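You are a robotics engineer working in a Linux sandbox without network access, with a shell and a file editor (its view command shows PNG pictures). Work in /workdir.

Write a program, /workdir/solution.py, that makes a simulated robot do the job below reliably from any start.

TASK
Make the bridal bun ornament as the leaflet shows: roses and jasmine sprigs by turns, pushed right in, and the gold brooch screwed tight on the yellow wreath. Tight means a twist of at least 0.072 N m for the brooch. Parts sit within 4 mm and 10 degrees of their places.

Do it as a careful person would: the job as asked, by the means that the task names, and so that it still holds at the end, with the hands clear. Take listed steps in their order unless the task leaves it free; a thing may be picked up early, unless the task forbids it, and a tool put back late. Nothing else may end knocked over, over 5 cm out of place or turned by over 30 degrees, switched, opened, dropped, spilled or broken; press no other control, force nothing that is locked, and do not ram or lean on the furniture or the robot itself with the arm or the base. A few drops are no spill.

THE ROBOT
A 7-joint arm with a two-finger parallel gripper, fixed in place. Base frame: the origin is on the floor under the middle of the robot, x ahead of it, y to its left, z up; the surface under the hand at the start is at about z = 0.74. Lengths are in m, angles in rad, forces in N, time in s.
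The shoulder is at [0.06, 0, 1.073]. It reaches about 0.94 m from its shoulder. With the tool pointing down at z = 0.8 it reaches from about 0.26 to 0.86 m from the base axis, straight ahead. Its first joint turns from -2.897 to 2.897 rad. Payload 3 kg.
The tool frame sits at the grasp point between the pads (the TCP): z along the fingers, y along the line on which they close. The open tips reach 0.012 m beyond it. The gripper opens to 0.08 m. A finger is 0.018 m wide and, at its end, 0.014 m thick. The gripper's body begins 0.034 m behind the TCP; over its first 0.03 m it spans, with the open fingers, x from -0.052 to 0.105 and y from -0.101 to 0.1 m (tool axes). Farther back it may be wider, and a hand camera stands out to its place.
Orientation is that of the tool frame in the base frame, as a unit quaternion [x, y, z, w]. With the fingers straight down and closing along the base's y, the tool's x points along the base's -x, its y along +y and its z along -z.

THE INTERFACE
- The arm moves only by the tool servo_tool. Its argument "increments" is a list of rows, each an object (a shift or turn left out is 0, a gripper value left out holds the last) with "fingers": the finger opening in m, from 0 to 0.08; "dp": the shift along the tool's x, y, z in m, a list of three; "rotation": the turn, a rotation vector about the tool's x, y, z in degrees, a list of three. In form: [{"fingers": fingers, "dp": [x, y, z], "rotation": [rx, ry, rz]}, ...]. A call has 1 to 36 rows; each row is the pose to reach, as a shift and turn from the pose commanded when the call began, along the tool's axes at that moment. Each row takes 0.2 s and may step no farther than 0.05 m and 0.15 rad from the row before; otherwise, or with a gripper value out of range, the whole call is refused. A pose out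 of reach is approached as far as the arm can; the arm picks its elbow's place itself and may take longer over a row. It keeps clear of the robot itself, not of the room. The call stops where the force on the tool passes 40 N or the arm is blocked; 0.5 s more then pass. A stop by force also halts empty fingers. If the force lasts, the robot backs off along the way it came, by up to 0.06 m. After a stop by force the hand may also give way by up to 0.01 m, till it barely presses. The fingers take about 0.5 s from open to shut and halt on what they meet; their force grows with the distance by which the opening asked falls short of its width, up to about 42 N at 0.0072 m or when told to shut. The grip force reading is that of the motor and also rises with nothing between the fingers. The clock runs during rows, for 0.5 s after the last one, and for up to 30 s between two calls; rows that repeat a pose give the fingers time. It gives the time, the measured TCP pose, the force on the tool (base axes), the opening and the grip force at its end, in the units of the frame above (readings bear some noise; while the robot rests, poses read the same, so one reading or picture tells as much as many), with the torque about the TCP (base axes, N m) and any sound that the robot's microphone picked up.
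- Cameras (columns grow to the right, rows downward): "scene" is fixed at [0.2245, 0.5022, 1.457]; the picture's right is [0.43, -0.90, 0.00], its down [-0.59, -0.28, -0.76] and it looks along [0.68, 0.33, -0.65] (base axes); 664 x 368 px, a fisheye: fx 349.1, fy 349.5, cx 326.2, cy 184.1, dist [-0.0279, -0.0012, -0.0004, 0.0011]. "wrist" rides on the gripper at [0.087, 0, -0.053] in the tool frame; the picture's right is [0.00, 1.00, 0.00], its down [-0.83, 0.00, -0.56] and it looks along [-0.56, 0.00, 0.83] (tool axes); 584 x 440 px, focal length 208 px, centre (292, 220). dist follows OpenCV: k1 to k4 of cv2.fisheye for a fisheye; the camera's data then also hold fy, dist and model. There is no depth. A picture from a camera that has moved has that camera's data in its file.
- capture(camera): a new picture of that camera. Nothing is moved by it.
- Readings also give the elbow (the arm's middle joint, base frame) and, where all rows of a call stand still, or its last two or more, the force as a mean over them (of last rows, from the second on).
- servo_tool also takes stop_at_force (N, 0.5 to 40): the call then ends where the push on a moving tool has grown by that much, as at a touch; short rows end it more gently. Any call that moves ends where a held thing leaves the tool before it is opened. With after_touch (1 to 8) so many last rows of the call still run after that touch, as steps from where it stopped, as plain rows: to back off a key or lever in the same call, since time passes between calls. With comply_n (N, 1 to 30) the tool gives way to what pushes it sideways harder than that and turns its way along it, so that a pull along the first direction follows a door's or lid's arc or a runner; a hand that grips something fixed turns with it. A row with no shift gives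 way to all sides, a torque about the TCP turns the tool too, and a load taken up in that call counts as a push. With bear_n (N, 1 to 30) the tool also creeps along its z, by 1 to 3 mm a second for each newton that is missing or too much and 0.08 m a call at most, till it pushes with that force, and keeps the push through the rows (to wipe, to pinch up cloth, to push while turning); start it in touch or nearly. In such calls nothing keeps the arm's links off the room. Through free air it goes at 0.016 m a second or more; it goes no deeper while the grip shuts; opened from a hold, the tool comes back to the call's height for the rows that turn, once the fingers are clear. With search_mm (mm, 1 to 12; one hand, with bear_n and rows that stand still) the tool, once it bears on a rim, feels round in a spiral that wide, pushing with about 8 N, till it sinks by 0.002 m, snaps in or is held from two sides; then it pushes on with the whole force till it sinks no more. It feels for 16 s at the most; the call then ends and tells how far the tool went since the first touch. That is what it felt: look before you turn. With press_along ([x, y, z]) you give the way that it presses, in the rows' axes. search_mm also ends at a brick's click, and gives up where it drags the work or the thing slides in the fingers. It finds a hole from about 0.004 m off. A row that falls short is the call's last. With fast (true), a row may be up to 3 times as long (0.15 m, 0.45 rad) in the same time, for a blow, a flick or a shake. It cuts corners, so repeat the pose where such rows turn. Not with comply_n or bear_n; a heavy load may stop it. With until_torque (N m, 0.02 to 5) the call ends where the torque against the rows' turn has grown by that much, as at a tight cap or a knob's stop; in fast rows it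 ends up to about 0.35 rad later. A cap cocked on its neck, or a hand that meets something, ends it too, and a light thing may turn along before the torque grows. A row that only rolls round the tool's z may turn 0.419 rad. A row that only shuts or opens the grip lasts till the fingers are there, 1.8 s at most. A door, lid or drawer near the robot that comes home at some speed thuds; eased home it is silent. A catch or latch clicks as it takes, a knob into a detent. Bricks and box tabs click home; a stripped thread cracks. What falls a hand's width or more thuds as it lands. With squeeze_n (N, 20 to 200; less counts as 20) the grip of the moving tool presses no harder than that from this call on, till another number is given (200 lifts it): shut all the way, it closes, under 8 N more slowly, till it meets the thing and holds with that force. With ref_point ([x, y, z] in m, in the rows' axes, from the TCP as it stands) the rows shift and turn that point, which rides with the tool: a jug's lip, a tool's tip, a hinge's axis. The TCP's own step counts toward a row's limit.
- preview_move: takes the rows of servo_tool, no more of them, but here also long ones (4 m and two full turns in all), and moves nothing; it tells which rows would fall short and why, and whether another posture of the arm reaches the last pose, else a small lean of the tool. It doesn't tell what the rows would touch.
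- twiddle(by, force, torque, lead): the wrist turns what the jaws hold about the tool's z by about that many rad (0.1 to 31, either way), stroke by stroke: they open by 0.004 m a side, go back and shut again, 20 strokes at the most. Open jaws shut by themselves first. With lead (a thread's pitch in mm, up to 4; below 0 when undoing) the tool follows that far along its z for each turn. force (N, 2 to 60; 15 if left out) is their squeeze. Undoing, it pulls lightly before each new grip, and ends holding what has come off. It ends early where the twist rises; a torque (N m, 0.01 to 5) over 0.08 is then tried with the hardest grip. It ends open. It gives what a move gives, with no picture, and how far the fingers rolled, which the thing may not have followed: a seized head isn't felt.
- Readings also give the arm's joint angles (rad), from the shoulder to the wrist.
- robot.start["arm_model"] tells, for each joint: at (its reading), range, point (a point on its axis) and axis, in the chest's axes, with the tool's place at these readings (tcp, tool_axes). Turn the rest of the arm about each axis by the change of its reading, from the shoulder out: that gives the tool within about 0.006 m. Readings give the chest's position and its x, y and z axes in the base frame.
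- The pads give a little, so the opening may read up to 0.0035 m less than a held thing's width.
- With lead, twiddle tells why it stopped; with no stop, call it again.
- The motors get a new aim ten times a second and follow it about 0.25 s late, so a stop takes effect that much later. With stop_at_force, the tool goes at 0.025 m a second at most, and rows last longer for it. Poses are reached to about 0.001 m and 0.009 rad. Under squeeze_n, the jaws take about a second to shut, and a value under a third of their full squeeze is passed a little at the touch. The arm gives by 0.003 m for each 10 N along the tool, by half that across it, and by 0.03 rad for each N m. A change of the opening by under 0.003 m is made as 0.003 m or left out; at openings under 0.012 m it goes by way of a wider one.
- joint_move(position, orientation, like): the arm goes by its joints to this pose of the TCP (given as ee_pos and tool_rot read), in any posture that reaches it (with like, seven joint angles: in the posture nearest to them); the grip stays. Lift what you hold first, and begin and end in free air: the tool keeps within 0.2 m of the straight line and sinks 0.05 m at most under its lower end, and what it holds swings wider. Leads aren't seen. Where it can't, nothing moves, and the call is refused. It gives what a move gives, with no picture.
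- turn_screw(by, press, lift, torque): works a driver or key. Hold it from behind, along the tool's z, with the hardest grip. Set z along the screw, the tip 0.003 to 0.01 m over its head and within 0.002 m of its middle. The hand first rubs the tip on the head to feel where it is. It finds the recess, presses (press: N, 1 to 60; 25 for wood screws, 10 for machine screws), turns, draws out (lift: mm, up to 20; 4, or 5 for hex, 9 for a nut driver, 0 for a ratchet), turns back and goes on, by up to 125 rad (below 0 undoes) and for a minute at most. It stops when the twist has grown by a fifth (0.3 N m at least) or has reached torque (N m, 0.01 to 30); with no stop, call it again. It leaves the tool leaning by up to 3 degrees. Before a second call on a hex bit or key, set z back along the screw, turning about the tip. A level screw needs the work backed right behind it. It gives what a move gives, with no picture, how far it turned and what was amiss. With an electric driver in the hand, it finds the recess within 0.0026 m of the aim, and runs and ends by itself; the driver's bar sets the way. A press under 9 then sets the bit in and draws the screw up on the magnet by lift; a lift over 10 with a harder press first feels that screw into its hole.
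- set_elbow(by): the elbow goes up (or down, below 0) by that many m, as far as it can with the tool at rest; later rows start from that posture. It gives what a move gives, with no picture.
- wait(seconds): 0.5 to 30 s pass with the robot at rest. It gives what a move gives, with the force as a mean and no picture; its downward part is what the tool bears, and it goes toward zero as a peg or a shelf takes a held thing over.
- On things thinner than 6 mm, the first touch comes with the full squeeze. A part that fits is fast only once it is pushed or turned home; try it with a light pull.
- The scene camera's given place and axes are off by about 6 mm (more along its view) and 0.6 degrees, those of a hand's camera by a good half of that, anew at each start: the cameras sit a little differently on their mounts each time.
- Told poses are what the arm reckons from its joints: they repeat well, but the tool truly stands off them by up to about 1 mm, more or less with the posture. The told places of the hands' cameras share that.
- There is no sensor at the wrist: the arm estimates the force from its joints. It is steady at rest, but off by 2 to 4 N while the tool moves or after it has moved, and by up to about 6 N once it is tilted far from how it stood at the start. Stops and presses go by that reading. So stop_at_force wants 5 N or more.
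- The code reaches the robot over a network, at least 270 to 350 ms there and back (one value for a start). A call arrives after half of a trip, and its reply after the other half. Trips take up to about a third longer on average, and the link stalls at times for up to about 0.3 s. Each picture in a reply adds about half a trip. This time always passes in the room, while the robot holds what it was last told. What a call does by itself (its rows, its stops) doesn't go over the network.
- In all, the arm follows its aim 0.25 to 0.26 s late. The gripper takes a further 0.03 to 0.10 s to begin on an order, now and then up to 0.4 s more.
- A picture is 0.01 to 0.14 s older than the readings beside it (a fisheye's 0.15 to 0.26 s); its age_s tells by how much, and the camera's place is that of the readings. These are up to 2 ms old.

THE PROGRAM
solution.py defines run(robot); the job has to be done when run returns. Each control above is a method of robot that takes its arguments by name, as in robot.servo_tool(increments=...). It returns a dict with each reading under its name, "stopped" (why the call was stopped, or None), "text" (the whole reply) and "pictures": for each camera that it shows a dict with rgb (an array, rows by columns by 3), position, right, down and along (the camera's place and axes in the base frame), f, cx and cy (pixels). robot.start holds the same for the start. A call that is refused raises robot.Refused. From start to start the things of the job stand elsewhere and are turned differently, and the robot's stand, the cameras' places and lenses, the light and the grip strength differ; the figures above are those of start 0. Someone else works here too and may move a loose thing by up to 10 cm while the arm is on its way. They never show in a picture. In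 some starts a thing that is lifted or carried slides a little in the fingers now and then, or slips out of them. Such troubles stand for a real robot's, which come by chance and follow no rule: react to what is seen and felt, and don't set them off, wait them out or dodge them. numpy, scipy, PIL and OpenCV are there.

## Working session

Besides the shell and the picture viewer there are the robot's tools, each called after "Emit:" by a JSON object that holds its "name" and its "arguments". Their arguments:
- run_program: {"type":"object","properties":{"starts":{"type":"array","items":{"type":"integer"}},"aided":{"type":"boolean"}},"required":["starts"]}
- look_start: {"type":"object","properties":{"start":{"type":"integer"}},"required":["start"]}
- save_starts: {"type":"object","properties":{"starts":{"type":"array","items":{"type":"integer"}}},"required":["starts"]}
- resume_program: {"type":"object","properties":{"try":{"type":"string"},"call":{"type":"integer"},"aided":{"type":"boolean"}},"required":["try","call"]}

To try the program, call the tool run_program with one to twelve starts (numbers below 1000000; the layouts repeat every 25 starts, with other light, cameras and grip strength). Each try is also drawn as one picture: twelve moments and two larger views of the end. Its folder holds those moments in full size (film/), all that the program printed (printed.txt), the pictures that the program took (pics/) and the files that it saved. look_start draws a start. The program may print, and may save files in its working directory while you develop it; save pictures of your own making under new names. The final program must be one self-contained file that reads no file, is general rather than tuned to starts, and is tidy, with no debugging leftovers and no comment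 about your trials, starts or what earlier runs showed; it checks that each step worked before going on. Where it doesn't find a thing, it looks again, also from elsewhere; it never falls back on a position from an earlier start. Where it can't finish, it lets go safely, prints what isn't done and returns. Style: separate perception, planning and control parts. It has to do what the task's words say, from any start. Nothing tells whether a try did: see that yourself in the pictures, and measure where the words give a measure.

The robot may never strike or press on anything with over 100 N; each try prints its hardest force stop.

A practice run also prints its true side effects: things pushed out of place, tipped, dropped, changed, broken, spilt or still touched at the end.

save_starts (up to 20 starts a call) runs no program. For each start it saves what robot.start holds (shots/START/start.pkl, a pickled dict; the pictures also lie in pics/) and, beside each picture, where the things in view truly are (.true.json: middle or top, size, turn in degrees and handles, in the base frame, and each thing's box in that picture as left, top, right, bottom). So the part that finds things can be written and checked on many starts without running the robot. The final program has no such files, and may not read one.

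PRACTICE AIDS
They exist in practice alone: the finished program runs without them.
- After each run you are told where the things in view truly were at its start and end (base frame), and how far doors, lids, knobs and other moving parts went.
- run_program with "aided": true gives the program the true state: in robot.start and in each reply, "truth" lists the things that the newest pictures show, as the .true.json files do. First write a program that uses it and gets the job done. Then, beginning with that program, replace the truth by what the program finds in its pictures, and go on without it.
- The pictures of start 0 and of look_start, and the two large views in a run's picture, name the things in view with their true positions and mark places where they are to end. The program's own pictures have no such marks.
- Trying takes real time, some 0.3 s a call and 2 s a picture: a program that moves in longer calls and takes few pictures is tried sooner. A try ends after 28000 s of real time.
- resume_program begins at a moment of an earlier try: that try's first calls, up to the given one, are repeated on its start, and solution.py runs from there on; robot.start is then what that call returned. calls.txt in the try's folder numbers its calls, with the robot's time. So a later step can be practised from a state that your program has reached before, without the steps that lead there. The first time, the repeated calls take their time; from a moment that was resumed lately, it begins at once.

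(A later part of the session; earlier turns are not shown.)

```bash
cd /workdir && sed -n 381,660p src/12_scene.py
```

```text
    rows = np.arange(len(pixels))
    window = best[:, None] + np.arange(2 * lag + 1)
    ridge = change[rows[:, None], window]
    ridge = np.maximum(ridge - 0.7 * ridge.max(1, keepdims=True), 0) + 1e-9
    return np.sum(ridge * offsets[window], 1) / ridge.sum(1), ramp(fall[rows, best], 0.1, 0.4)


def outline_gaps(view, part, bench, others, reach):
    """How the edges in a view bear on a pin's pose, for each piece of its outline that shows:
    (is it the stalk, how each point moves with the pose, its gap, its weight, its agreement)."""
    scale = view.focal / norm(view.eye - part.centre)
    for tint, points, normals in outline_of(view, part):
        clear = in_sight(view, points, bench, others) if len(points) else np.zeros(0, bool)
        if tint == "white":
            clear &= view.sample(points, plain_backdrop(view, bench)) > 0.9
        if clear.any():
            points, normals = points[clear], normals[clear]
            pixels, span = view.project(points), max(reach * scale, 2.0)
            gaps, sure = edge_offsets(view, tint, pixels, normals, span)
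            moves = [*np.eye(3), *(np.cross(swing, points - part.centre) / SWING_ARM
                                   for swing in across(part.axis))]
            slopes = np.column_stack([np.sum((view.project(points + 1e-4 * move) - pixels) * normals, 1)
                                      for move in moves]) / 1e-4
            noise = 0.4 + (0.0002 if tint == "stalk" else 0.0006) * scale
            weights = np.sqrt(sure / (1 + (gaps / max(noise, 0.4 * span)) ** 2)) / noise
            yield tint == "stalk", slopes, gaps, weights, sure * (np.abs(gaps) < 0.6 + 2 * noise)


def fit_pin(views, part, bench, others=(), leash=(1.0, 1.0), reaches=(5, 5, 4, 3, 2, 1.5, 1.5)):
    """Fits a pin's outline to the edges in the views, within `reaches` (mm) of it. `leash` says
    how readily it shifts and swings from where it is. Gives the pin, the shares of the head's
    and the stalk's outline that were found, and the number of views that bear it out."""
    first, shares, witnesses = part, [0.0, 0.0], 0
    for reach in reaches:
        pieces = [list(outline_gaps(view, part, bench, others, reach / 1000)) for view in views]
        if not any(pieces):
            break
        is_stalk, slopes, gaps, weights, hits = zip(*sum(pieces, []))
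        swings = np.array(across(part.axis))
        strayed = np.append(part.centre - first.centre,
                            swings @ np.cross(first.axis, part.axis) * SWING_ARM)
        weights, pull = np.concatenate(weights), 1 / np.repeat(leash, (3, 2))
        design = np.vstack([np.vstack(slopes) * weights[:, None], np.diag(pull), np.eye(5) / 0.003])
        wanted = np.concatenate([np.concatenate(gaps) * weights, -pull * strayed, np.zeros(5)])
        change = np.linalg.lstsq(design, wanted, rcond=None)[0]
        part = Part(part.kind, part.centre + change[:3], turn(change[3:] @ swings / SWING_ARM) @ part.axis)
        is_stalk, hits = np.repeat(is_stalk, list(map(len, hits))), np.concatenate(hits)
        shares = [hits[mask].sum() / max(mask.sum(), 1) for mask in (~is_stalk, is_stalk)]
        witnesses = sum(sum(piece[4].sum() for piece in seen) * norm(view.eye - part.centre) / view.focal > 0.015
                        for view, seen in zip(views, pieces))
    return part, *shares, witnesses


def confirm_pin(views, bench, guess, others):
    """The pin that the views show near the guess; None if they show none."""
    pin, head, stalk, witnesses = fit_pin(views, guess, bench, others)
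    if pin.axis[2] > 0.94 and head > 0.8:
        pin, stalk = fit_pin(views, replace(pin, axis=UP), bench, others, (1.0, 1e-6), (2, 1.5))[0], 1.0
    apart = all(norm(pin.centre - other.centre) > 0.018 for other in others)
    return pin if apart and witnesses > 1 and head > 0.65 and stalk > 0.6 else None


def locate_pin(views, bench, kind, point, place, others):
    """The pin that has the given place on its axis near `point`; None if the views show none."""
    views = nearest_views(views, point)
    if len(views) < 2:
        return None
    return confirm_pin(views, bench, guess_pin(views, bench, kind, point, place, others), others)


def find_pins(views, layers, others):
    """The further loose pins that the views show, found by their heads or else by their calyxes."""
    leads, pins = [], []
    for kind, pieces in OUTLINES.items():
        tint = pieces[-1][0]
        pattern = [(1.0, tint, 0.0, 0.009), (-0.8, tint, 0.018, 0.023), (0.5, "green", 0.0, 0.007)]
        leads += [(score, kind, point, 0.0) for score, point in layers.peaks(pattern, 0.45)[:14]]
    leads.sort(key=lambda lead: -lead[0])
    calyxes = layers.peaks([(1.0, "green", 0.0, 0.004), (-1.0, "green", 0.012, 0.018)], 0.3)[:16]
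    leads += [(score, kind, point, -0.014) for score, point in calyxes for kind in OUTLINES]
    for _, kind, point, place in leads:
        known = others + pins
        explained = any(np.any(norm(part.balls[:, :3] - point) < part.balls[:, 3] + 0.006) for part in known)
        x, y, z = local(layers.bench.bun, point)
        if not explained and (np.hypot(x, y) < 0.07) == (z > EYELET_HEIGHT):
            pin = locate_pin(views, layers.bench, kind, point, place, known)
            pins += [] if pin is None else [pin]
    return pins


def triangulate(eyes, points):
    """The point nearest to the rays from the eyes through the points, and each ray's miss."""
    ways = unit(np.array(points) - eyes)
    squash = np.eye(3) - ways[:, :, None] * ways[:, None]
    weights = (0.1 / norm(np.array(points) - eyes)[:, None, None]) ** 2
    middle = np.mean(points, 0)
    pulls = (weights * squash @ (np.array(points) - middle)[..., None]).sum(0)[:, 0]
    point = middle + np.linalg.solve((weights * squash).sum(0) + 1e-4 * np.eye(3), pulls)
    return point, norm(np.cross(ways, point - eyes))


def fit_disc(views, part):
    """The wreath or the brooch placed by the round edges on its top; None unless two views agree."""
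    for reach in (0.007, 0.002):
        sights = [(view, find_circle(view, part.centre, part.axis, radius, reach, contrast))
                  for view in views for radius, contrast in TOP_EDGES[part.kind]]
        sights = [(view, seen) for view, seen in sights if seen is not None]
        if len({view for view, _ in sights}) < 2:
            return None
        centre, misses = triangulate([view.eye for view, _ in sights], [seen for _, seen in sights])
        part = replace(part, centre=centre)
    return part if np.median(misses) < 0.001 else None


def nearest_views(views, point):
    return sorted((view for view in views if view.shows(point)),
                  key=lambda view: norm(view.eye - point))[:6]


@lru_cache(maxsize=None)
def skin_of(kind):
    """Patches of the wreath's or the brooch's skin: their middles, their normals times their areas, their tints."""
    places, radii, tints = zip((0.0, 0.0, None), *SKINS[kind])
    spokes = heading(np.arange(16) * np.pi / 8)
    rims = np.multiply.outer(radii, spokes) + np.multiply.outer(places, UP)[:, None]
    middles = (rims[1:] + rims[:-1]) / 2
    areas = np.cross(np.diff(rims, axis=0), np.cross(UP, middles))
    return middles.reshape(-1, 3), areas.reshape(-1, 3) / areas[..., 2].clip(0).sum(), np.repeat(tints[1:], 16)


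def skin_support(view, bench, kind, point, others):
    """A function that tells how well the view bears out each of many parts of a kind near
    `point`, given by their centres and axes."""
    middles, areas, tints = skin_of(kind)
    names, layer = np.unique(tints, return_inverse=True)
    span = norm(view.eye - point)
    reach = int(0.06 * view.focal / span)
    corner = np.rint(view.project(point)) - reach
    pixels = corner + np.stack(np.meshgrid(*[np.arange(2 * reach + 1)] * 2, indexing="ij"), -1)
    clear = (view.at_pixels(pixels, plain_backdrop(view, bench))
             * in_sight(view, view.eye + view.rays(pixels) * (span - 0.012), bench, others))
    votes = np.minimum(clear + 0.3, 1) * [view.at_pixels(pixels, view.tints[name]) for name in names] - 0.35 * clear

    def support(centres, axes):
        level = unit(np.cross(axes, [1e-3, 0.0, 1.0]))
        planes = np.stack([level, np.cross(axes, level), axes], 1)
        shown = np.maximum((planes @ unit(view.eye - centres)[..., None])[..., 0] @ areas.T, 0)
        columns, rows = np.moveaxis(view.project(centres[:, None] + middles @ planes) - corner, -1, 0)
        where = [np.broadcast_to(layer, rows.shape), columns, rows]
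        return np.sum(shown * ndimage.map_coordinates(votes, where, order=1, mode="nearest"), axis=1)
    return support


def fit_tumbled(views, bench, kind, point, others):
    """The wreath lying anyhow near `point`, or the brooch on its face, its back or its side;
    None if the views don't show it there."""
    supports = [skin_support(view, bench, kind, point, others) for view in views[:4]]
    chance, middle = np.random.default_rng(0), SKINS[kind][-1][0] / 2
    points, axes = point[None], UP[None]
    for scatter, swing, kept in ((0.007, 100.0, 100), (0.004, 0.3, 50), (0.002, 0.15, 25), (0.0007, 0.06, 1)):
        parents = chance.integers(len(points), size=2500)
        points = points[parents] + chance.normal(0, scatter, (2500, 3))
        axes = unit(axes[parents] + chance.normal(0, swing, (2500, 3)))
        if kind == "wreath":
            axes, aloft = axes * np.sign(axes[:, 2:]), 0.0
        else:
            axes = unit(axes * np.where(np.abs(axes[:, 2:]) > 0.7, UP, 1 - UP))
            aloft = points[:, 2] - bench.floor_at(points) - np.interp(axes[:, 2], (-1, 0, 1), BROOCH_RESTS)
        scores = (np.mean([support(points - middle * axes, axes) for support in supports], axis=0)
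                  - 0.05 * ramp(np.abs(aloft), 0.0, 0.003))
        best = np.argsort(-scores)[:kept]
        points, axes = points[best], axes[best]
    return Part(kind, points[0] - middle * axes[0], axes[0]) if scores.max() > 0.18 else None


def locate_disc(views, bench, kind, point, others):
    """The wreath or the brooch near a point: by its round edges if it lies flat, else by its
    skin. None if the views don't show it there."""
    views = nearest_views(views, point)
    if len(views) < 2:
        return None
    flats = (fit_disc(views, Part(kind, point + rise * UP, UP)) for rise in (0.0, 0.007, -0.006))
    flat = next(filter(None, flats), None)
    if flat and (kind == "brooch" or flat.centre[2] < bench.floor_at(flat.centre) + 0.017
                 or norm((local(bench.board, flat.centre) - STANDS)[:, :2]).min() < 0.004):
        return flat
    tumbled = fit_tumbled(views, bench, kind, point, others)
    if tumbled and tumbled.axis[2] > UPRIGHT:
        return fit_disc(views, replace(tumbled, axis=UP)) or flat
    return tumbled or flat


def find_disc(views, layers, kind, others):
    """The wreath or the brooch where the views show its face or its colour, else None."""
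    radius = max(ring[1] for ring in SKINS[kind])
    blobs = [(score, point) for score, point in layers.peaks([(1.0, "yellow", 0.0, 0.85 * radius)], 0.25)
             if all(norm(part.centre - point) > (0.045 if part.kind in FACES else 0.02) for part in others)]
    leads = layers.peaks(FACES[kind], 1.0)[:3] + blobs[:3]
    return next(filter(None, (locate_disc(views, layers.bench, kind, point, others) for _, point in leads)), None)


def find_parts(views, bench, known=(), heights=TABLE_LEVELS):
    """The parts that the views show at about these heights, besides the known ones."""
    layers = Layers(views, bench, heights)
    discs = []
    for kind in FACES:
        if all(part.kind != kind for part in known):
            discs += filter(None, [find_disc(views, layers, kind, [*known, *discs])])
    return discs + find_pins(views, layers, [*known, *discs])


def find_again(views, bench, part, others):
    """A known part as the views show it now; None if it is no longer about there."""
    if part.kind in FACES:
        return locate_disc(views, bench, part.kind, part.centre, others)
    return (locate_pin(views, bench, part.kind, part.centre, 0.0, others)
            or confirm_pin(views, bench, part, others))


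def glimpse(view, bench, part, others):
    """A part as one view shows it close to where it is expected; None if it isn't there."""
    if part.kind in FACES and part.axis[2] < UPRIGHT:
        support = skin_support(view, bench, part.kind, part.centre, others)
        return part if support(part.centre[None], part.axis[None])[0] > 0.1 else None
    if part.kind in FACES:
        sights = (find_circle(view, part.centre, part.axis, radius, 0.004, contrast)
                  for radius, contrast in TOP_EDGES[part.kind])
        return next((replace(part, centre=seen) for seen in sights if seen is not None), None)
    pin, head, stalk, _ = fit_pin([view], part, bench, others, (0.0005, 0.0007), (4, 3, 2, 1.5, 1.5))
    return pin if max(head, stalk) > 0.6 else None


def slide_between(before, after, held, bench, others):
    """How far a held pin has slid back along its axis from one view to the next, told by the
    pattern of its head and calyx; None if that pattern isn't found again."""
    side = unit(np.cross(held.axis, CAMERA_ON_TOOL - held.centre))
    places, angles = grid_of(np.arange(-0.022, HEAD_TOP + 0.001, 0.0007), np.linspace(0.6, np.pi - 0.6, 17))
    radii = np.interp(places, *np.transpose([ring for _, profile in OUTLINES[held.kind] for ring in profile]))
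    skin = held.at(places) + radii[:, None] * heading(angles) @ [side, np.cross(side, held.axis), held.axis]
    skin = skin[in_sight(before, carry(before.tool, skin), bench, others)]
    slides, asides = grid_of(np.arange(-0.003, 0.012, 0.0004), np.linspace(-0.002, 0.002, 9))
    tries = carry(after.tool, skin + (np.outer(slides, held.axis) + np.outer(asides, side))[:, None])
    weights = in_sight(after, tries, bench, others)[..., None]

    def pattern(view, points):
        shades = np.sqrt(view.sample(points)) * weights
        mean = shades.sum(1, keepdims=True) / np.maximum(weights.sum(1, keepdims=True), 1)
        return unit((shades - weights * mean).reshape(len(tries), -1))

    likeness = np.sum(pattern(before, carry(before.tool, skin)) * pattern(after, tries), axis=1)
    likeness[weights.sum((1, 2)) < 150] = 0.0
    return slides[likeness.argmax()] if likeness.max() > 0.5 else None


def find_seated(views, bench, home, others):
    """The part that the views show in a seat, right home or not; None if they show none there."""
    for part in map(home.raised, (0.0, 0.007, 0.014, 0.021)):
        if part.kind in FACES:
            part = fit_disc(views, part)
        else:
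            part, head, _, witnesses = fit_pin(views, part, bench, others, (1.0, 1e-6))
            if head < 0.6 or witnesses < 2 or not all(shows_colour(view, part) for view in views):
                continue
        if part is not None and norm(np.cross(part.centre - home.centre, home.axis)) < 0.008:
            return part
    return None


def shows_colour(view, part):
    """Whether the part's own colour shows where it should be."""
    _, tint, inner, outer = FACES[part.kind][0] if part.kind in FACES else (1, OUTLINES[part.kind][-1][0], 0, 0.009)
    plane = np.array(across(part.axis if part.kind in FACES else unit(view.eye - part.centre)))
    points = part.centre + (inner + outer) / 2 * heading(np.arange(24) * np.pi / 12)[:, :2] @ plane
    return np.mean(view.sample(points, np.maximum(view.tints[tint], view.tints["green"]))) > 0.4
```

```bash
cd /workdir && cat src/40_job.py
```

```text
class Scout:
    """Takes the camera round, and keeps what is known: the bench, the loose parts, the seats
    that are taken with the height of the part over its home, and how many parts have been searched for in vain."""

    def __init__(self, rig):
        self.rig, self.bench, self.calibrated = rig, None, False
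        self.loose, self.taken, self.lost = [], {}, 0

    def parts(self, without=None):
        return ([part for part in self.loose if part is not without]
                + [seated_part(self.bench, seat).raised(height)
                   for seat, height in self.taken.items() if seat != without])

    def obstacles(self, without=None):
        return obstacles_at(self.bench, self.parts(without))

    def missing(self):
        """How many parts are neither known to lie somewhere, nor seated, nor held."""
        kinds = [part.kind for part in (*self.parts(), self.rig.held) if part]
        return sum(max(len(seats) - kinds.count(kind), 0) for kind, seats in SEATS.items())

    def look(self, target, eye, yaw, obstacles=None):
        """A view of the target from about that eye and yaw."""
        rig, obstacles = self.rig, obstacles or self.obstacles()
        opening = WIDE_OPEN if rig.grip is None else None
        poses = vantages(rig.arm, obstacles, target, eye, yaw, opening or rig.opening, rig.held)
        rig.travel(poses[:, None], obstacles, opening)
        return rig.view()

    def tour(self, stops):
        """Views from those of the stops that can be reached. A stop is (target, eye, yaw in
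        degrees) in the board's frame."""
        board, views = self.bench.board, []
        facing = np.arctan2(board[1, 0], board[0, 0])
        for target, eye, yaw in stops:
            with suppress(Setback):
                views.append(self.look(carry(board, target), carry(board, eye), facing + np.radians(yaw)))
        if len(views) < 2:
            raise Setback("the camera cannot be taken round")
        return views

    def close_ups(self, target, yaw=None):
        """Two near views of a spot, from either side."""
        yaw = yaw_and_lean(self.rig.pose[:3, :3])[0] if yaw is None else yaw
        eye = target + 0.14 * UP - 0.04 * heading(yaw)
        eyes = sorted((eye + side * heading(yaw + np.pi / 2) for side in (-0.05, 0.05)),
                      key=lambda eye: norm(eye - carry(self.rig.pose, CAMERA_ON_TOOL)))
        return [self.look(target, eye, yaw) for eye in eyes]

    def overlook(self, spot):
        bearing = self.rig.arm.bearing(spot)
        return self.look(spot, spot + 0.38 * UP - 0.15 * heading(bearing), bearing,
                         None if self.bench else unknown_room())

    def seek_board(self):
        """Follows what shows of the board, or else looks round, till one view holds all of it."""
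        view = self.rig.view()
        ahead = self.rig.arm.bearing(self.rig.pose[:3, 3])
        for swing in (0.0, 0.7, -0.7, 1.4, -1.4):
            for _ in range(3):
                board, whole = find_board(view)
                if whole:
                    return board, view
                if board is None or norm(board[:2, 3]) > 0.95:
                    break
                view = self.overlook(board[:3, 3])
            view = self.overlook(0.6 * heading(ahead + swing) + TABLE_Z * UP)
        raise Setback("the board is not to be seen")

    def map_bench(self):
        """Finds the board, calibrates the camera on it and maps all that lies round it."""
        board, overview = self.seek_board()
        self.rig.camera.learn_colours(overview, board)
        self.bench = survey_bench([overview], board, find_bun([overview], board, board[:3, :3]))
        views = [overview, *self.tour(FRONT_STOPS + BUN_STOPS + BACK_STOPS)]
        frames = calibrate(self.rig.camera, views, board, find_bun(views, board, board[:3, :3]))
        if frames is None:
            raise Setback("the views of the board do not agree")
        self.bench, self.calibrated = survey_bench(views, *frames), True
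        self.loose = find_parts(views, self.bench)

    def place_bun(self, views, guess):
        """Places the bun anew near a guess: by the blooms in it, and more finely by its free
        eyelets or by what is on its post. Tells whether the views show it there."""
        pins = [seated_part(replace(self.bench, bun=guess), seat).raised(height)
                for seat, height in self.taken.items() if seat not in SEATED_TOPS]
        rough = fit_blooms(views, guess, pins) if len(pins) > 6 else None
        guess = guess if rough is None else rough
        bun = refit(guess, lambda pose, reach: [mark for view in views
                                                for mark in bun_marks(view, pose, reach, self.taken)], 2)
        if bun is None:
            top = "brooch" if "brooch" in self.taken else "wreath"
            disc_seen = fit_disc(views, Part(top, carry(guess, SEATED_TOPS[top] * UP), UP))
            bun = shifted(guess, (disc_seen.centre - guess[:3, 3]) * [1, 1, 0]) if disc_seen else rough
        if bun is not None:
            self.bench = replace(self.bench, bun=bun)
        return bun is not None

    def survey(self):
        """Looks over the whole bench and places the board, the bun and all parts anew."""
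        for _ in range(2):
            views = self.tour(SURVEY_STOPS)
            board = refit(self.bench.board, lambda pose, reach: [mark for view in views
                                                                 for mark in holder_marks(view, pose, reach)], 8)
            if board is not None:
                break
            self.bench = replace(self.bench, board=self.seek_board()[0])
        else:
            raise Setback("the board cannot be placed")
        self.bench = replace(self.bench, board=board)
        if not (self.place_bun(views, self.bench.bun)
                or self.place_bun(views, find_bun(views, board, self.bench.bun[:3, :3], self.taken))):
            raise Setback("the bun cannot be placed")
        self.loose = []
        self.gather(views)
        if self.missing() > self.lost:
            self.gather(self.check_seats(), BUN_LEVELS)
        if self.missing() > self.lost:
            self.gather(views + self.tour(WIDER_STOPS))
        self.lost = self.missing()

    def gather(self, views, heights=TABLE_LEVELS):
        self.loose += find_parts(views, self.bench, self.parts(), heights)

    def inspect(self, part, yaw=None):
        """Places a part and its neighbours anew from close by, and gives the part."""
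        views = self.close_ups(part.centre, yaw)
        near = [other for other in self.loose if norm(other.centre - part.centre) < 0.075
                and all(view.shows(other.balls[:, :3]).all() for view in views)]
        found = {}
        for old in dict.fromkeys([part, *near]):
            self.loose.remove(old)
            found[old] = find_again(views, self.bench, old, self.parts())
            self.loose += [found[old]] if found[old] else []
        if self.missing():
            self.gather(views)
        if found[part] is None:
            raise Setback(f"the {part.kind} is not where it was")
        return found[part]

    def sight_bun(self, yaw=None):
        """Places the bun anew from close by, and gives the views."""
        views = self.close_ups(carry(self.bench.bun, PLATE_HEIGHT * UP), yaw)
        if not self.place_bun(views, self.bench.bun):
            self.lost = -1
            raise Setback("the bun is not where it was")
        return views

    def check_seats(self):
        """Measures how far in each seated part is. A seat counts as free again if not even the
        colour of its part shows there, from a second side either. Gives the views."""
        unseen, yaw, shown = list(self.taken), None, set()
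        for _ in range(2):
            views = self.sight_bun(yaw)
            for seat in list(unseen):
                home = seated_part(self.bench, seat)
                covered = seat == "wreath" and "brooch" in self.taken
                seen = home if covered else find_seated(views, self.bench, home, self.parts(seat))
                if seen is not None:
                    self.taken[seat] = seen.height_over(home)
                    unseen.remove(seat)
                elif all(shows_colour(view, home.raised(self.taken[seat])) for view in views):
                    shown.add(seat)
            if not unseen:
                break
            yaw = yaw_and_lean(self.rig.pose[:3, :3])[0] - np.copysign(1.2, self.rig.arm.roll(self.rig.pose))
        for seat in set(unseen) - shown:
            del self.taken[seat]
        return views


class Job:
    """The steps of the job."""

    def __init__(self, robot):
        self.rig = Rig(robot)
        self.scout = Scout(self.rig)
        self.pick = None
        self.tried, self.judged, self.finished = [], [], []
        self.nudged, self.tight = 0, False

    def free_seats(self, kind):
        return [seat for seat in SEATS[kind] if seat not in self.scout.taken]

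    def unfinished_seats(self):
        """The taken seats whose part isn't right home."""
        return [seat for seat, height in self.scout.taken.items()
                if height > RIGHT_HOME or (seat == "brooch" and not self.tight)]

    def resting_places(self, kind):
        """Where a part can be laid down and stays easy to grip once all pins are in."""
        scout = self.scout
        pins = [seated_part(scout.bench, seat) for seat in range(10)]
        return resting_places(self.rig.arm, obstacles_at(scout.bench, scout.parts() + pins), scout.bench, kind)

    def plan(self, parts, seats):
        """The picks for the easiest of the parts; makeshift grips only come in where no square
        one is good, and a pick like one that has failed comes late."""
        arm, scout = self.rig.arm, self.scout
        places, plans = self.resting_places(parts[0].kind), []
        for picks_of in (square_picks, makeshift_picks) if parts[0].kind in PIN_KINDS else (square_picks,):
            for part in parts:
                obstacles = scout.obstacles(part)
                picks = [replace(pick, cost=pick.cost + RETRY_COST * likeness(pick.pose, self.tried))
                         for pick in picks_of(arm, obstacles, part)]
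                plans += with_sequels(arm, obstacles, scout.bench, picks, seats, places)
                plans.sort(key=lambda pick: pick.cost)
                if plans and (picks_of is makeshift_picks or plans[0].cost < RETRY_COST):
                    break
            if plans and plans[0].cost < GOOD_COST:
                break
            parts = [plans[0].part] if plans else parts
        return [pick for pick in plans if pick.part is plans[0].part][:16]

    def go_to(self, options):
        """Goes to where the last straight move of the best reachable pick or placing begins;
        empty fingers are set for it first."""
        rig = self.rig
        if not options:
            raise Setback("there is no room for the hand")
        options = in_order(rig.arm, rig.pose, options, self.tried)
        if rig.grip is None:
            rig.set_fingers(options[0].opening)
            options = [option for option in options if option.opening == options[0].opening]
        try:
            options = [options[rig.travel([option.way() for option in options], self.scout.obstacles())]]
        finally:
            self.tried.append(options[0].pose)
        return options[0]

    def take(self, picks):
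        """Grips a part and lifts it."""
        rig, scout = self.rig, self.scout
        self.pick = pick = self.go_to(picks)
        self.nudged = 0
        seen = glimpse(rig.view(), scout.bench, pick.part, scout.parts(pick.part))
        if seen is None or norm(seen.centre - pick.part.centre) > 0.003:
            raise Setback(f"the {pick.part.kind} has moved")
        try:
            if rig.feel_to(pick.pose) > 0.004:
                raise Setback("the hand met something on its way down")
            rig.shut_on(pick.grip)
            held = pick.part.moved(np.linalg.inv(rig.pose))
            held.centre[1] = pick.grip.held.centre[1]
            rig.grip = replace(pick.grip, held=held)
        finally:
            rig.slide(pick.way()[0])
        rig.check_hold()
        scout.loose.remove(pick.part)

    def sight_held(self):
        """Measures how the part lies in the fingers, and gives the view."""
        rig, scout = self.rig, self.scout
        rig.check_hold()
        view, expected = rig.pinched(rig.view()), rig.held.moved(rig.pose)
        seen = glimpse(view, scout.bench, expected, scout.parts())
        if seen is None or norm(seen.centre - expected.centre) > 0.005 or seen.axis @ expected.axis < np.cos(0.17):
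            raise Setback(f"the {expected.kind} has slid in the fingers")
        rig.grip.held = seen.moved(np.linalg.inv(rig.pose))
        return view

    def let_go(self, placing):
        rig = self.rig
        rig.grip = None
        if rig.opening < placing.opening - 0.002:
            rig.set_fingers(placing.opening)
        rig.slide(frame(rig.pose[:3, :3], placing.way()[0, :3, 3]))

    def lay_down(self):
        """Lays the held part in a clear spot, or else back where it was."""
        rig, scout = self.rig, self.scout
        try:
            placing = self.go_to(layings(rig.arm, scout.obstacles(), rig.grip, self.resting_places(rig.held.kind))[:40])
        except Setback:
            if rig.grip is None:
                raise
            placing = self.go_to([self.pick.undone()])
        rig.feel_to(placing.pose, 0.003)
        scout.loose.append(placing.part)
        self.let_go(placing)

    def bring_home(self, placing):
        """Takes the held part into its seat and tells how far over its home it may still be. A
        pin that fits tightly slides back in the light grip; it is left standing in its eyelet."""
        rig, scout, how = self.rig, self.scout, HANDLING[placing.part.kind]
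        home, before = seated_part(scout.bench, placing.seat), self.sight_held()
        placing.pose = aligned(placing.pose, rig.held, placing.part)
        try:
            rig.feel_to(aligned(placing.pose, rig.held, home.raised(how.engaged + 0.008)), 0.004)
            rig.feel_to(aligned(placing.pose, rig.held, home.raised(how.probe)), 0.002)
            if home.kind in PIN_KINDS:
                slid = slide_between(before, rig.pinched(rig.view()), rig.held, scout.bench, scout.parts())
            else:
                slid = self.sight_held() and 0.0
            height = np.inf if slid is None else rig.held.moved(rig.pose).height_over(home) + slid
            if height > how.engaged:
                raise Setback(f"the {home.kind} does not go in")
        except Setback:
            rig.slide(placing.way()[0], 0.004)
            raise
        if how.probe > placing.part.height_over(home) + 0.001 and slid < 0.0023:
            rig.feel_to(placing.pose, 0.002)
        return height

    def run_down(self):
        """Spins the brooch down the free part of its thread."""
        self.rig.grip = None
        for _ in range(2):
            self.rig.call("twiddle", by=FREE_RUN / 2, force=15, torque=0.06, lead=1.0)
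            if "twist" in self.rig.stopped:
                break

    def screw_tight(self):
        """Turns the brooch, which stands between the open fingers, on till it is tight."""
        rig, how, firm = self.rig, HANDLING["brooch"], 0
        height = rig.pose[2, 3]
        for _ in range(16):
            rig.wind_back([*rig.pose[:2, 3], height])
            rig.set_fingers(how.pinch)
            if not rig.feels_hold():
                rig.set_fingers(how.release)
                return
            angle = 0.0
            while np.isfinite(angle) and firm < FIRM_TWISTS and rig.roll_left() > 2 * SHORT_TWIST:
                angle = rig.twist()
                firm = firm + 1 if angle < SHORT_TWIST else 0
            rig.ease_off(how.release)
            self.tight = firm == FIRM_TWISTS
            if self.tight:
                return

    def fit(self, seats):
        """Sets the held part in one of the seats, if it is held well enough for that."""
        rig, scout = self.rig, self.scout
        placings = seatings(rig.arm, scout.obstacles(), scout.bench, rig.grip, seats)
        if placings:
            best = in_order(rig.arm, rig.pose, placings, self.tried)[0]
            scout.sight_bun(yaw_and_lean(best.pose[:3, :3])[0])
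            placing = self.go_to(seatings(rig.arm, scout.obstacles(), scout.bench, rig.grip, seats))
            scout.taken[placing.seat] = self.bring_home(placing)
            self.tried, self.finished = [], [seat for seat in self.finished if seat != placing.seat]
            if placing.seat == "brooch":
                self.run_down()
                self.screw_tight()
            self.let_go(placing)
            if placing.part.kind not in PIN_KINDS:
                scout.check_seats()

    def finish(self, seat):
        """Pushes a seated part right in with the fingertips, harder each time that it is needed,
        or screws the brooch on further; then looks how it sits."""
        rig, scout = self.rig, self.scout
        home = seated_part(scout.bench, seat)
        placing = self.go_to(finishings(rig.arm, scout.obstacles(seat), home, scout.taken[seat]))
        force, beyond = PRESSES[self.finished.count(seat)]
        self.finished.append(seat)
        if seat == "brooch":
            rig.feel_to(placing.pose)
            self.screw_tight()
        else:
            rig.push_to(shifted(placing.pose, -beyond * home.axis), force)
        scout.taken[seat] = 0.0
        self.let_go(placing)
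        scout.check_seats()

    def nudge(self, pin):
        """Pushes a pin with a fingertip to where it is easier to grip; tells whether there is a way to."""
        rig, scout = self.rig, self.scout
        placings = nudges(rig.arm, scout.obstacles(pin), scout.bench, pin) if pin.kind in PIN_KINDS else []
        self.nudged += 1
        if placings:
            placing = self.go_to(placings)
            shift = placing.part.centre - pin.centre
            if rig.feel_to(placing.pose) < 0.004:
                short = rig.feel_to(shifted(placing.pose, shift + NUDGE_SLACK * unit(shift)))
                scout.loose[scout.loose.index(pin)] = replace(pin, centre=placing.part.centre - short * unit(shift))
                rig.slide(shifted(rig.pose, 0.003 * (UP - unit(shift))))
            rig.slide(shifted(rig.pose, placing.back))
        return bool(placings)

    def awkward(self, picks):
        """Whether the best of the picks is too shallow to trust, or picks there have failed twice."""
        return (not picks or picks[0].grip.held.centre[2] > TRUSTED_DEPTH
                or sum(norm(pose[:3, 3] - picks[0].pose[:3, 3]) < 0.015 for pose in self.tried) > 1)

    def advance(self, parts, seats):
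        """Takes the easiest of the parts and, if the grip allows, sets it in one of the seats; one
        that lies awkwardly is nudged instead. Tells whether any of them can be gripped."""
        picks = self.plan(parts, seats) if parts else []
        if not picks:
            return False
        part = self.scout.inspect(picks[0].part, yaw_and_lean(picks[0].pose[:3, :3])[0])
        seats = seats if part.kind in PIN_KINDS or part.axis[2] > UPRIGHT else ()
        picks = self.plan([part], seats)
        if not (self.awkward(picks) and self.nudged < 2 and self.nudge(part)):
            self.take(picks)
            self.fit(seats)
        return True

    def clear_round_bun(self):
        """Takes up a part that the pins would hem in; tells whether there was one."""
        scout = self.scout
        for part in list(scout.loose):
            if all(norm(part.centre - spot) > 0.01 for spot in self.judged):
                seats = self.free_seats("rose") if part.kind == "rose" else ()
                moved = hemmed_in(self.rig.arm, scout.bench, part) and self.advance([part], seats)
                self.judged.append(part.centre)
                if moved:
                    return True
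        return False

    def add_part(self):
        """Takes up the next part in the leaflet's order, or else a pin that lies in its way;
        tells whether there was one."""
        scout = self.scout
        for kind in filter(self.free_seats, SEATS):
            wanted = [part for part in scout.loose if part.kind == kind]
            in_the_way = [pin for pin in scout.loose if pin.kind in PIN_KINDS and pin.kind != kind
                          and any(norm(pin.centre - part.centre) < 0.06 for part in wanted)]
            if kind == "brooch" and "wreath" not in scout.taken:
                break
            if (self.advance(wanted, self.free_seats(kind)) or self.advance(in_the_way, ())
                    or any(self.nudged < 5 and self.nudge(scout.inspect(part)) for part in wanted[:1])):
                return True
        return False

    def step(self):
        """Does the next thing that is to be done; tells whether there was one."""
        scout = self.scout
        unfinished = [seat for seat in self.unfinished_seats() if self.finished.count(seat) < len(PRESSES)]
        if not scout.calibrated:
            scout.map_bench()
        elif scout.missing() > scout.lost:
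            scout.survey()
        elif self.rig.grip:
            self.lay_down()
        elif unfinished:
            self.finish(unfinished[0])
        else:
            return self.clear_round_bun() or self.add_part()
        return True

    def work(self):
        setbacks = 0
        for _ in range(MAX_STEPS):
            try:
                if not self.step():
                    break
            except Setback as setback:
                print(f"Trying again: {setback}.")
                setbacks += 1
                if setbacks > MAX_SETBACKS:
                    break

    def leave(self):
        """Lays down what is still held, takes the hand clear and tells what isn't done."""
        rig, scout = self.rig, self.scout
        with suppress(Setback):
            if rig.grip:
                self.lay_down()
            if scout.bench:
                scout.overlook(scout.bench.bun[:3, 3])
        undone = [f"{len(self.free_seats(kind))} x {kind} not fitted" for kind in filter(self.free_seats, SEATS)]
        undone += [f"a {seated_part(scout.bench, seat).kind} not right home" for seat in self.unfinished_seats()]
        print(f"Not done: {', '.join(undone)}." if undone else "The ornament is finished.")


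def run(robot):
    job = Job(robot)
    job.work()
    job.leave()
```

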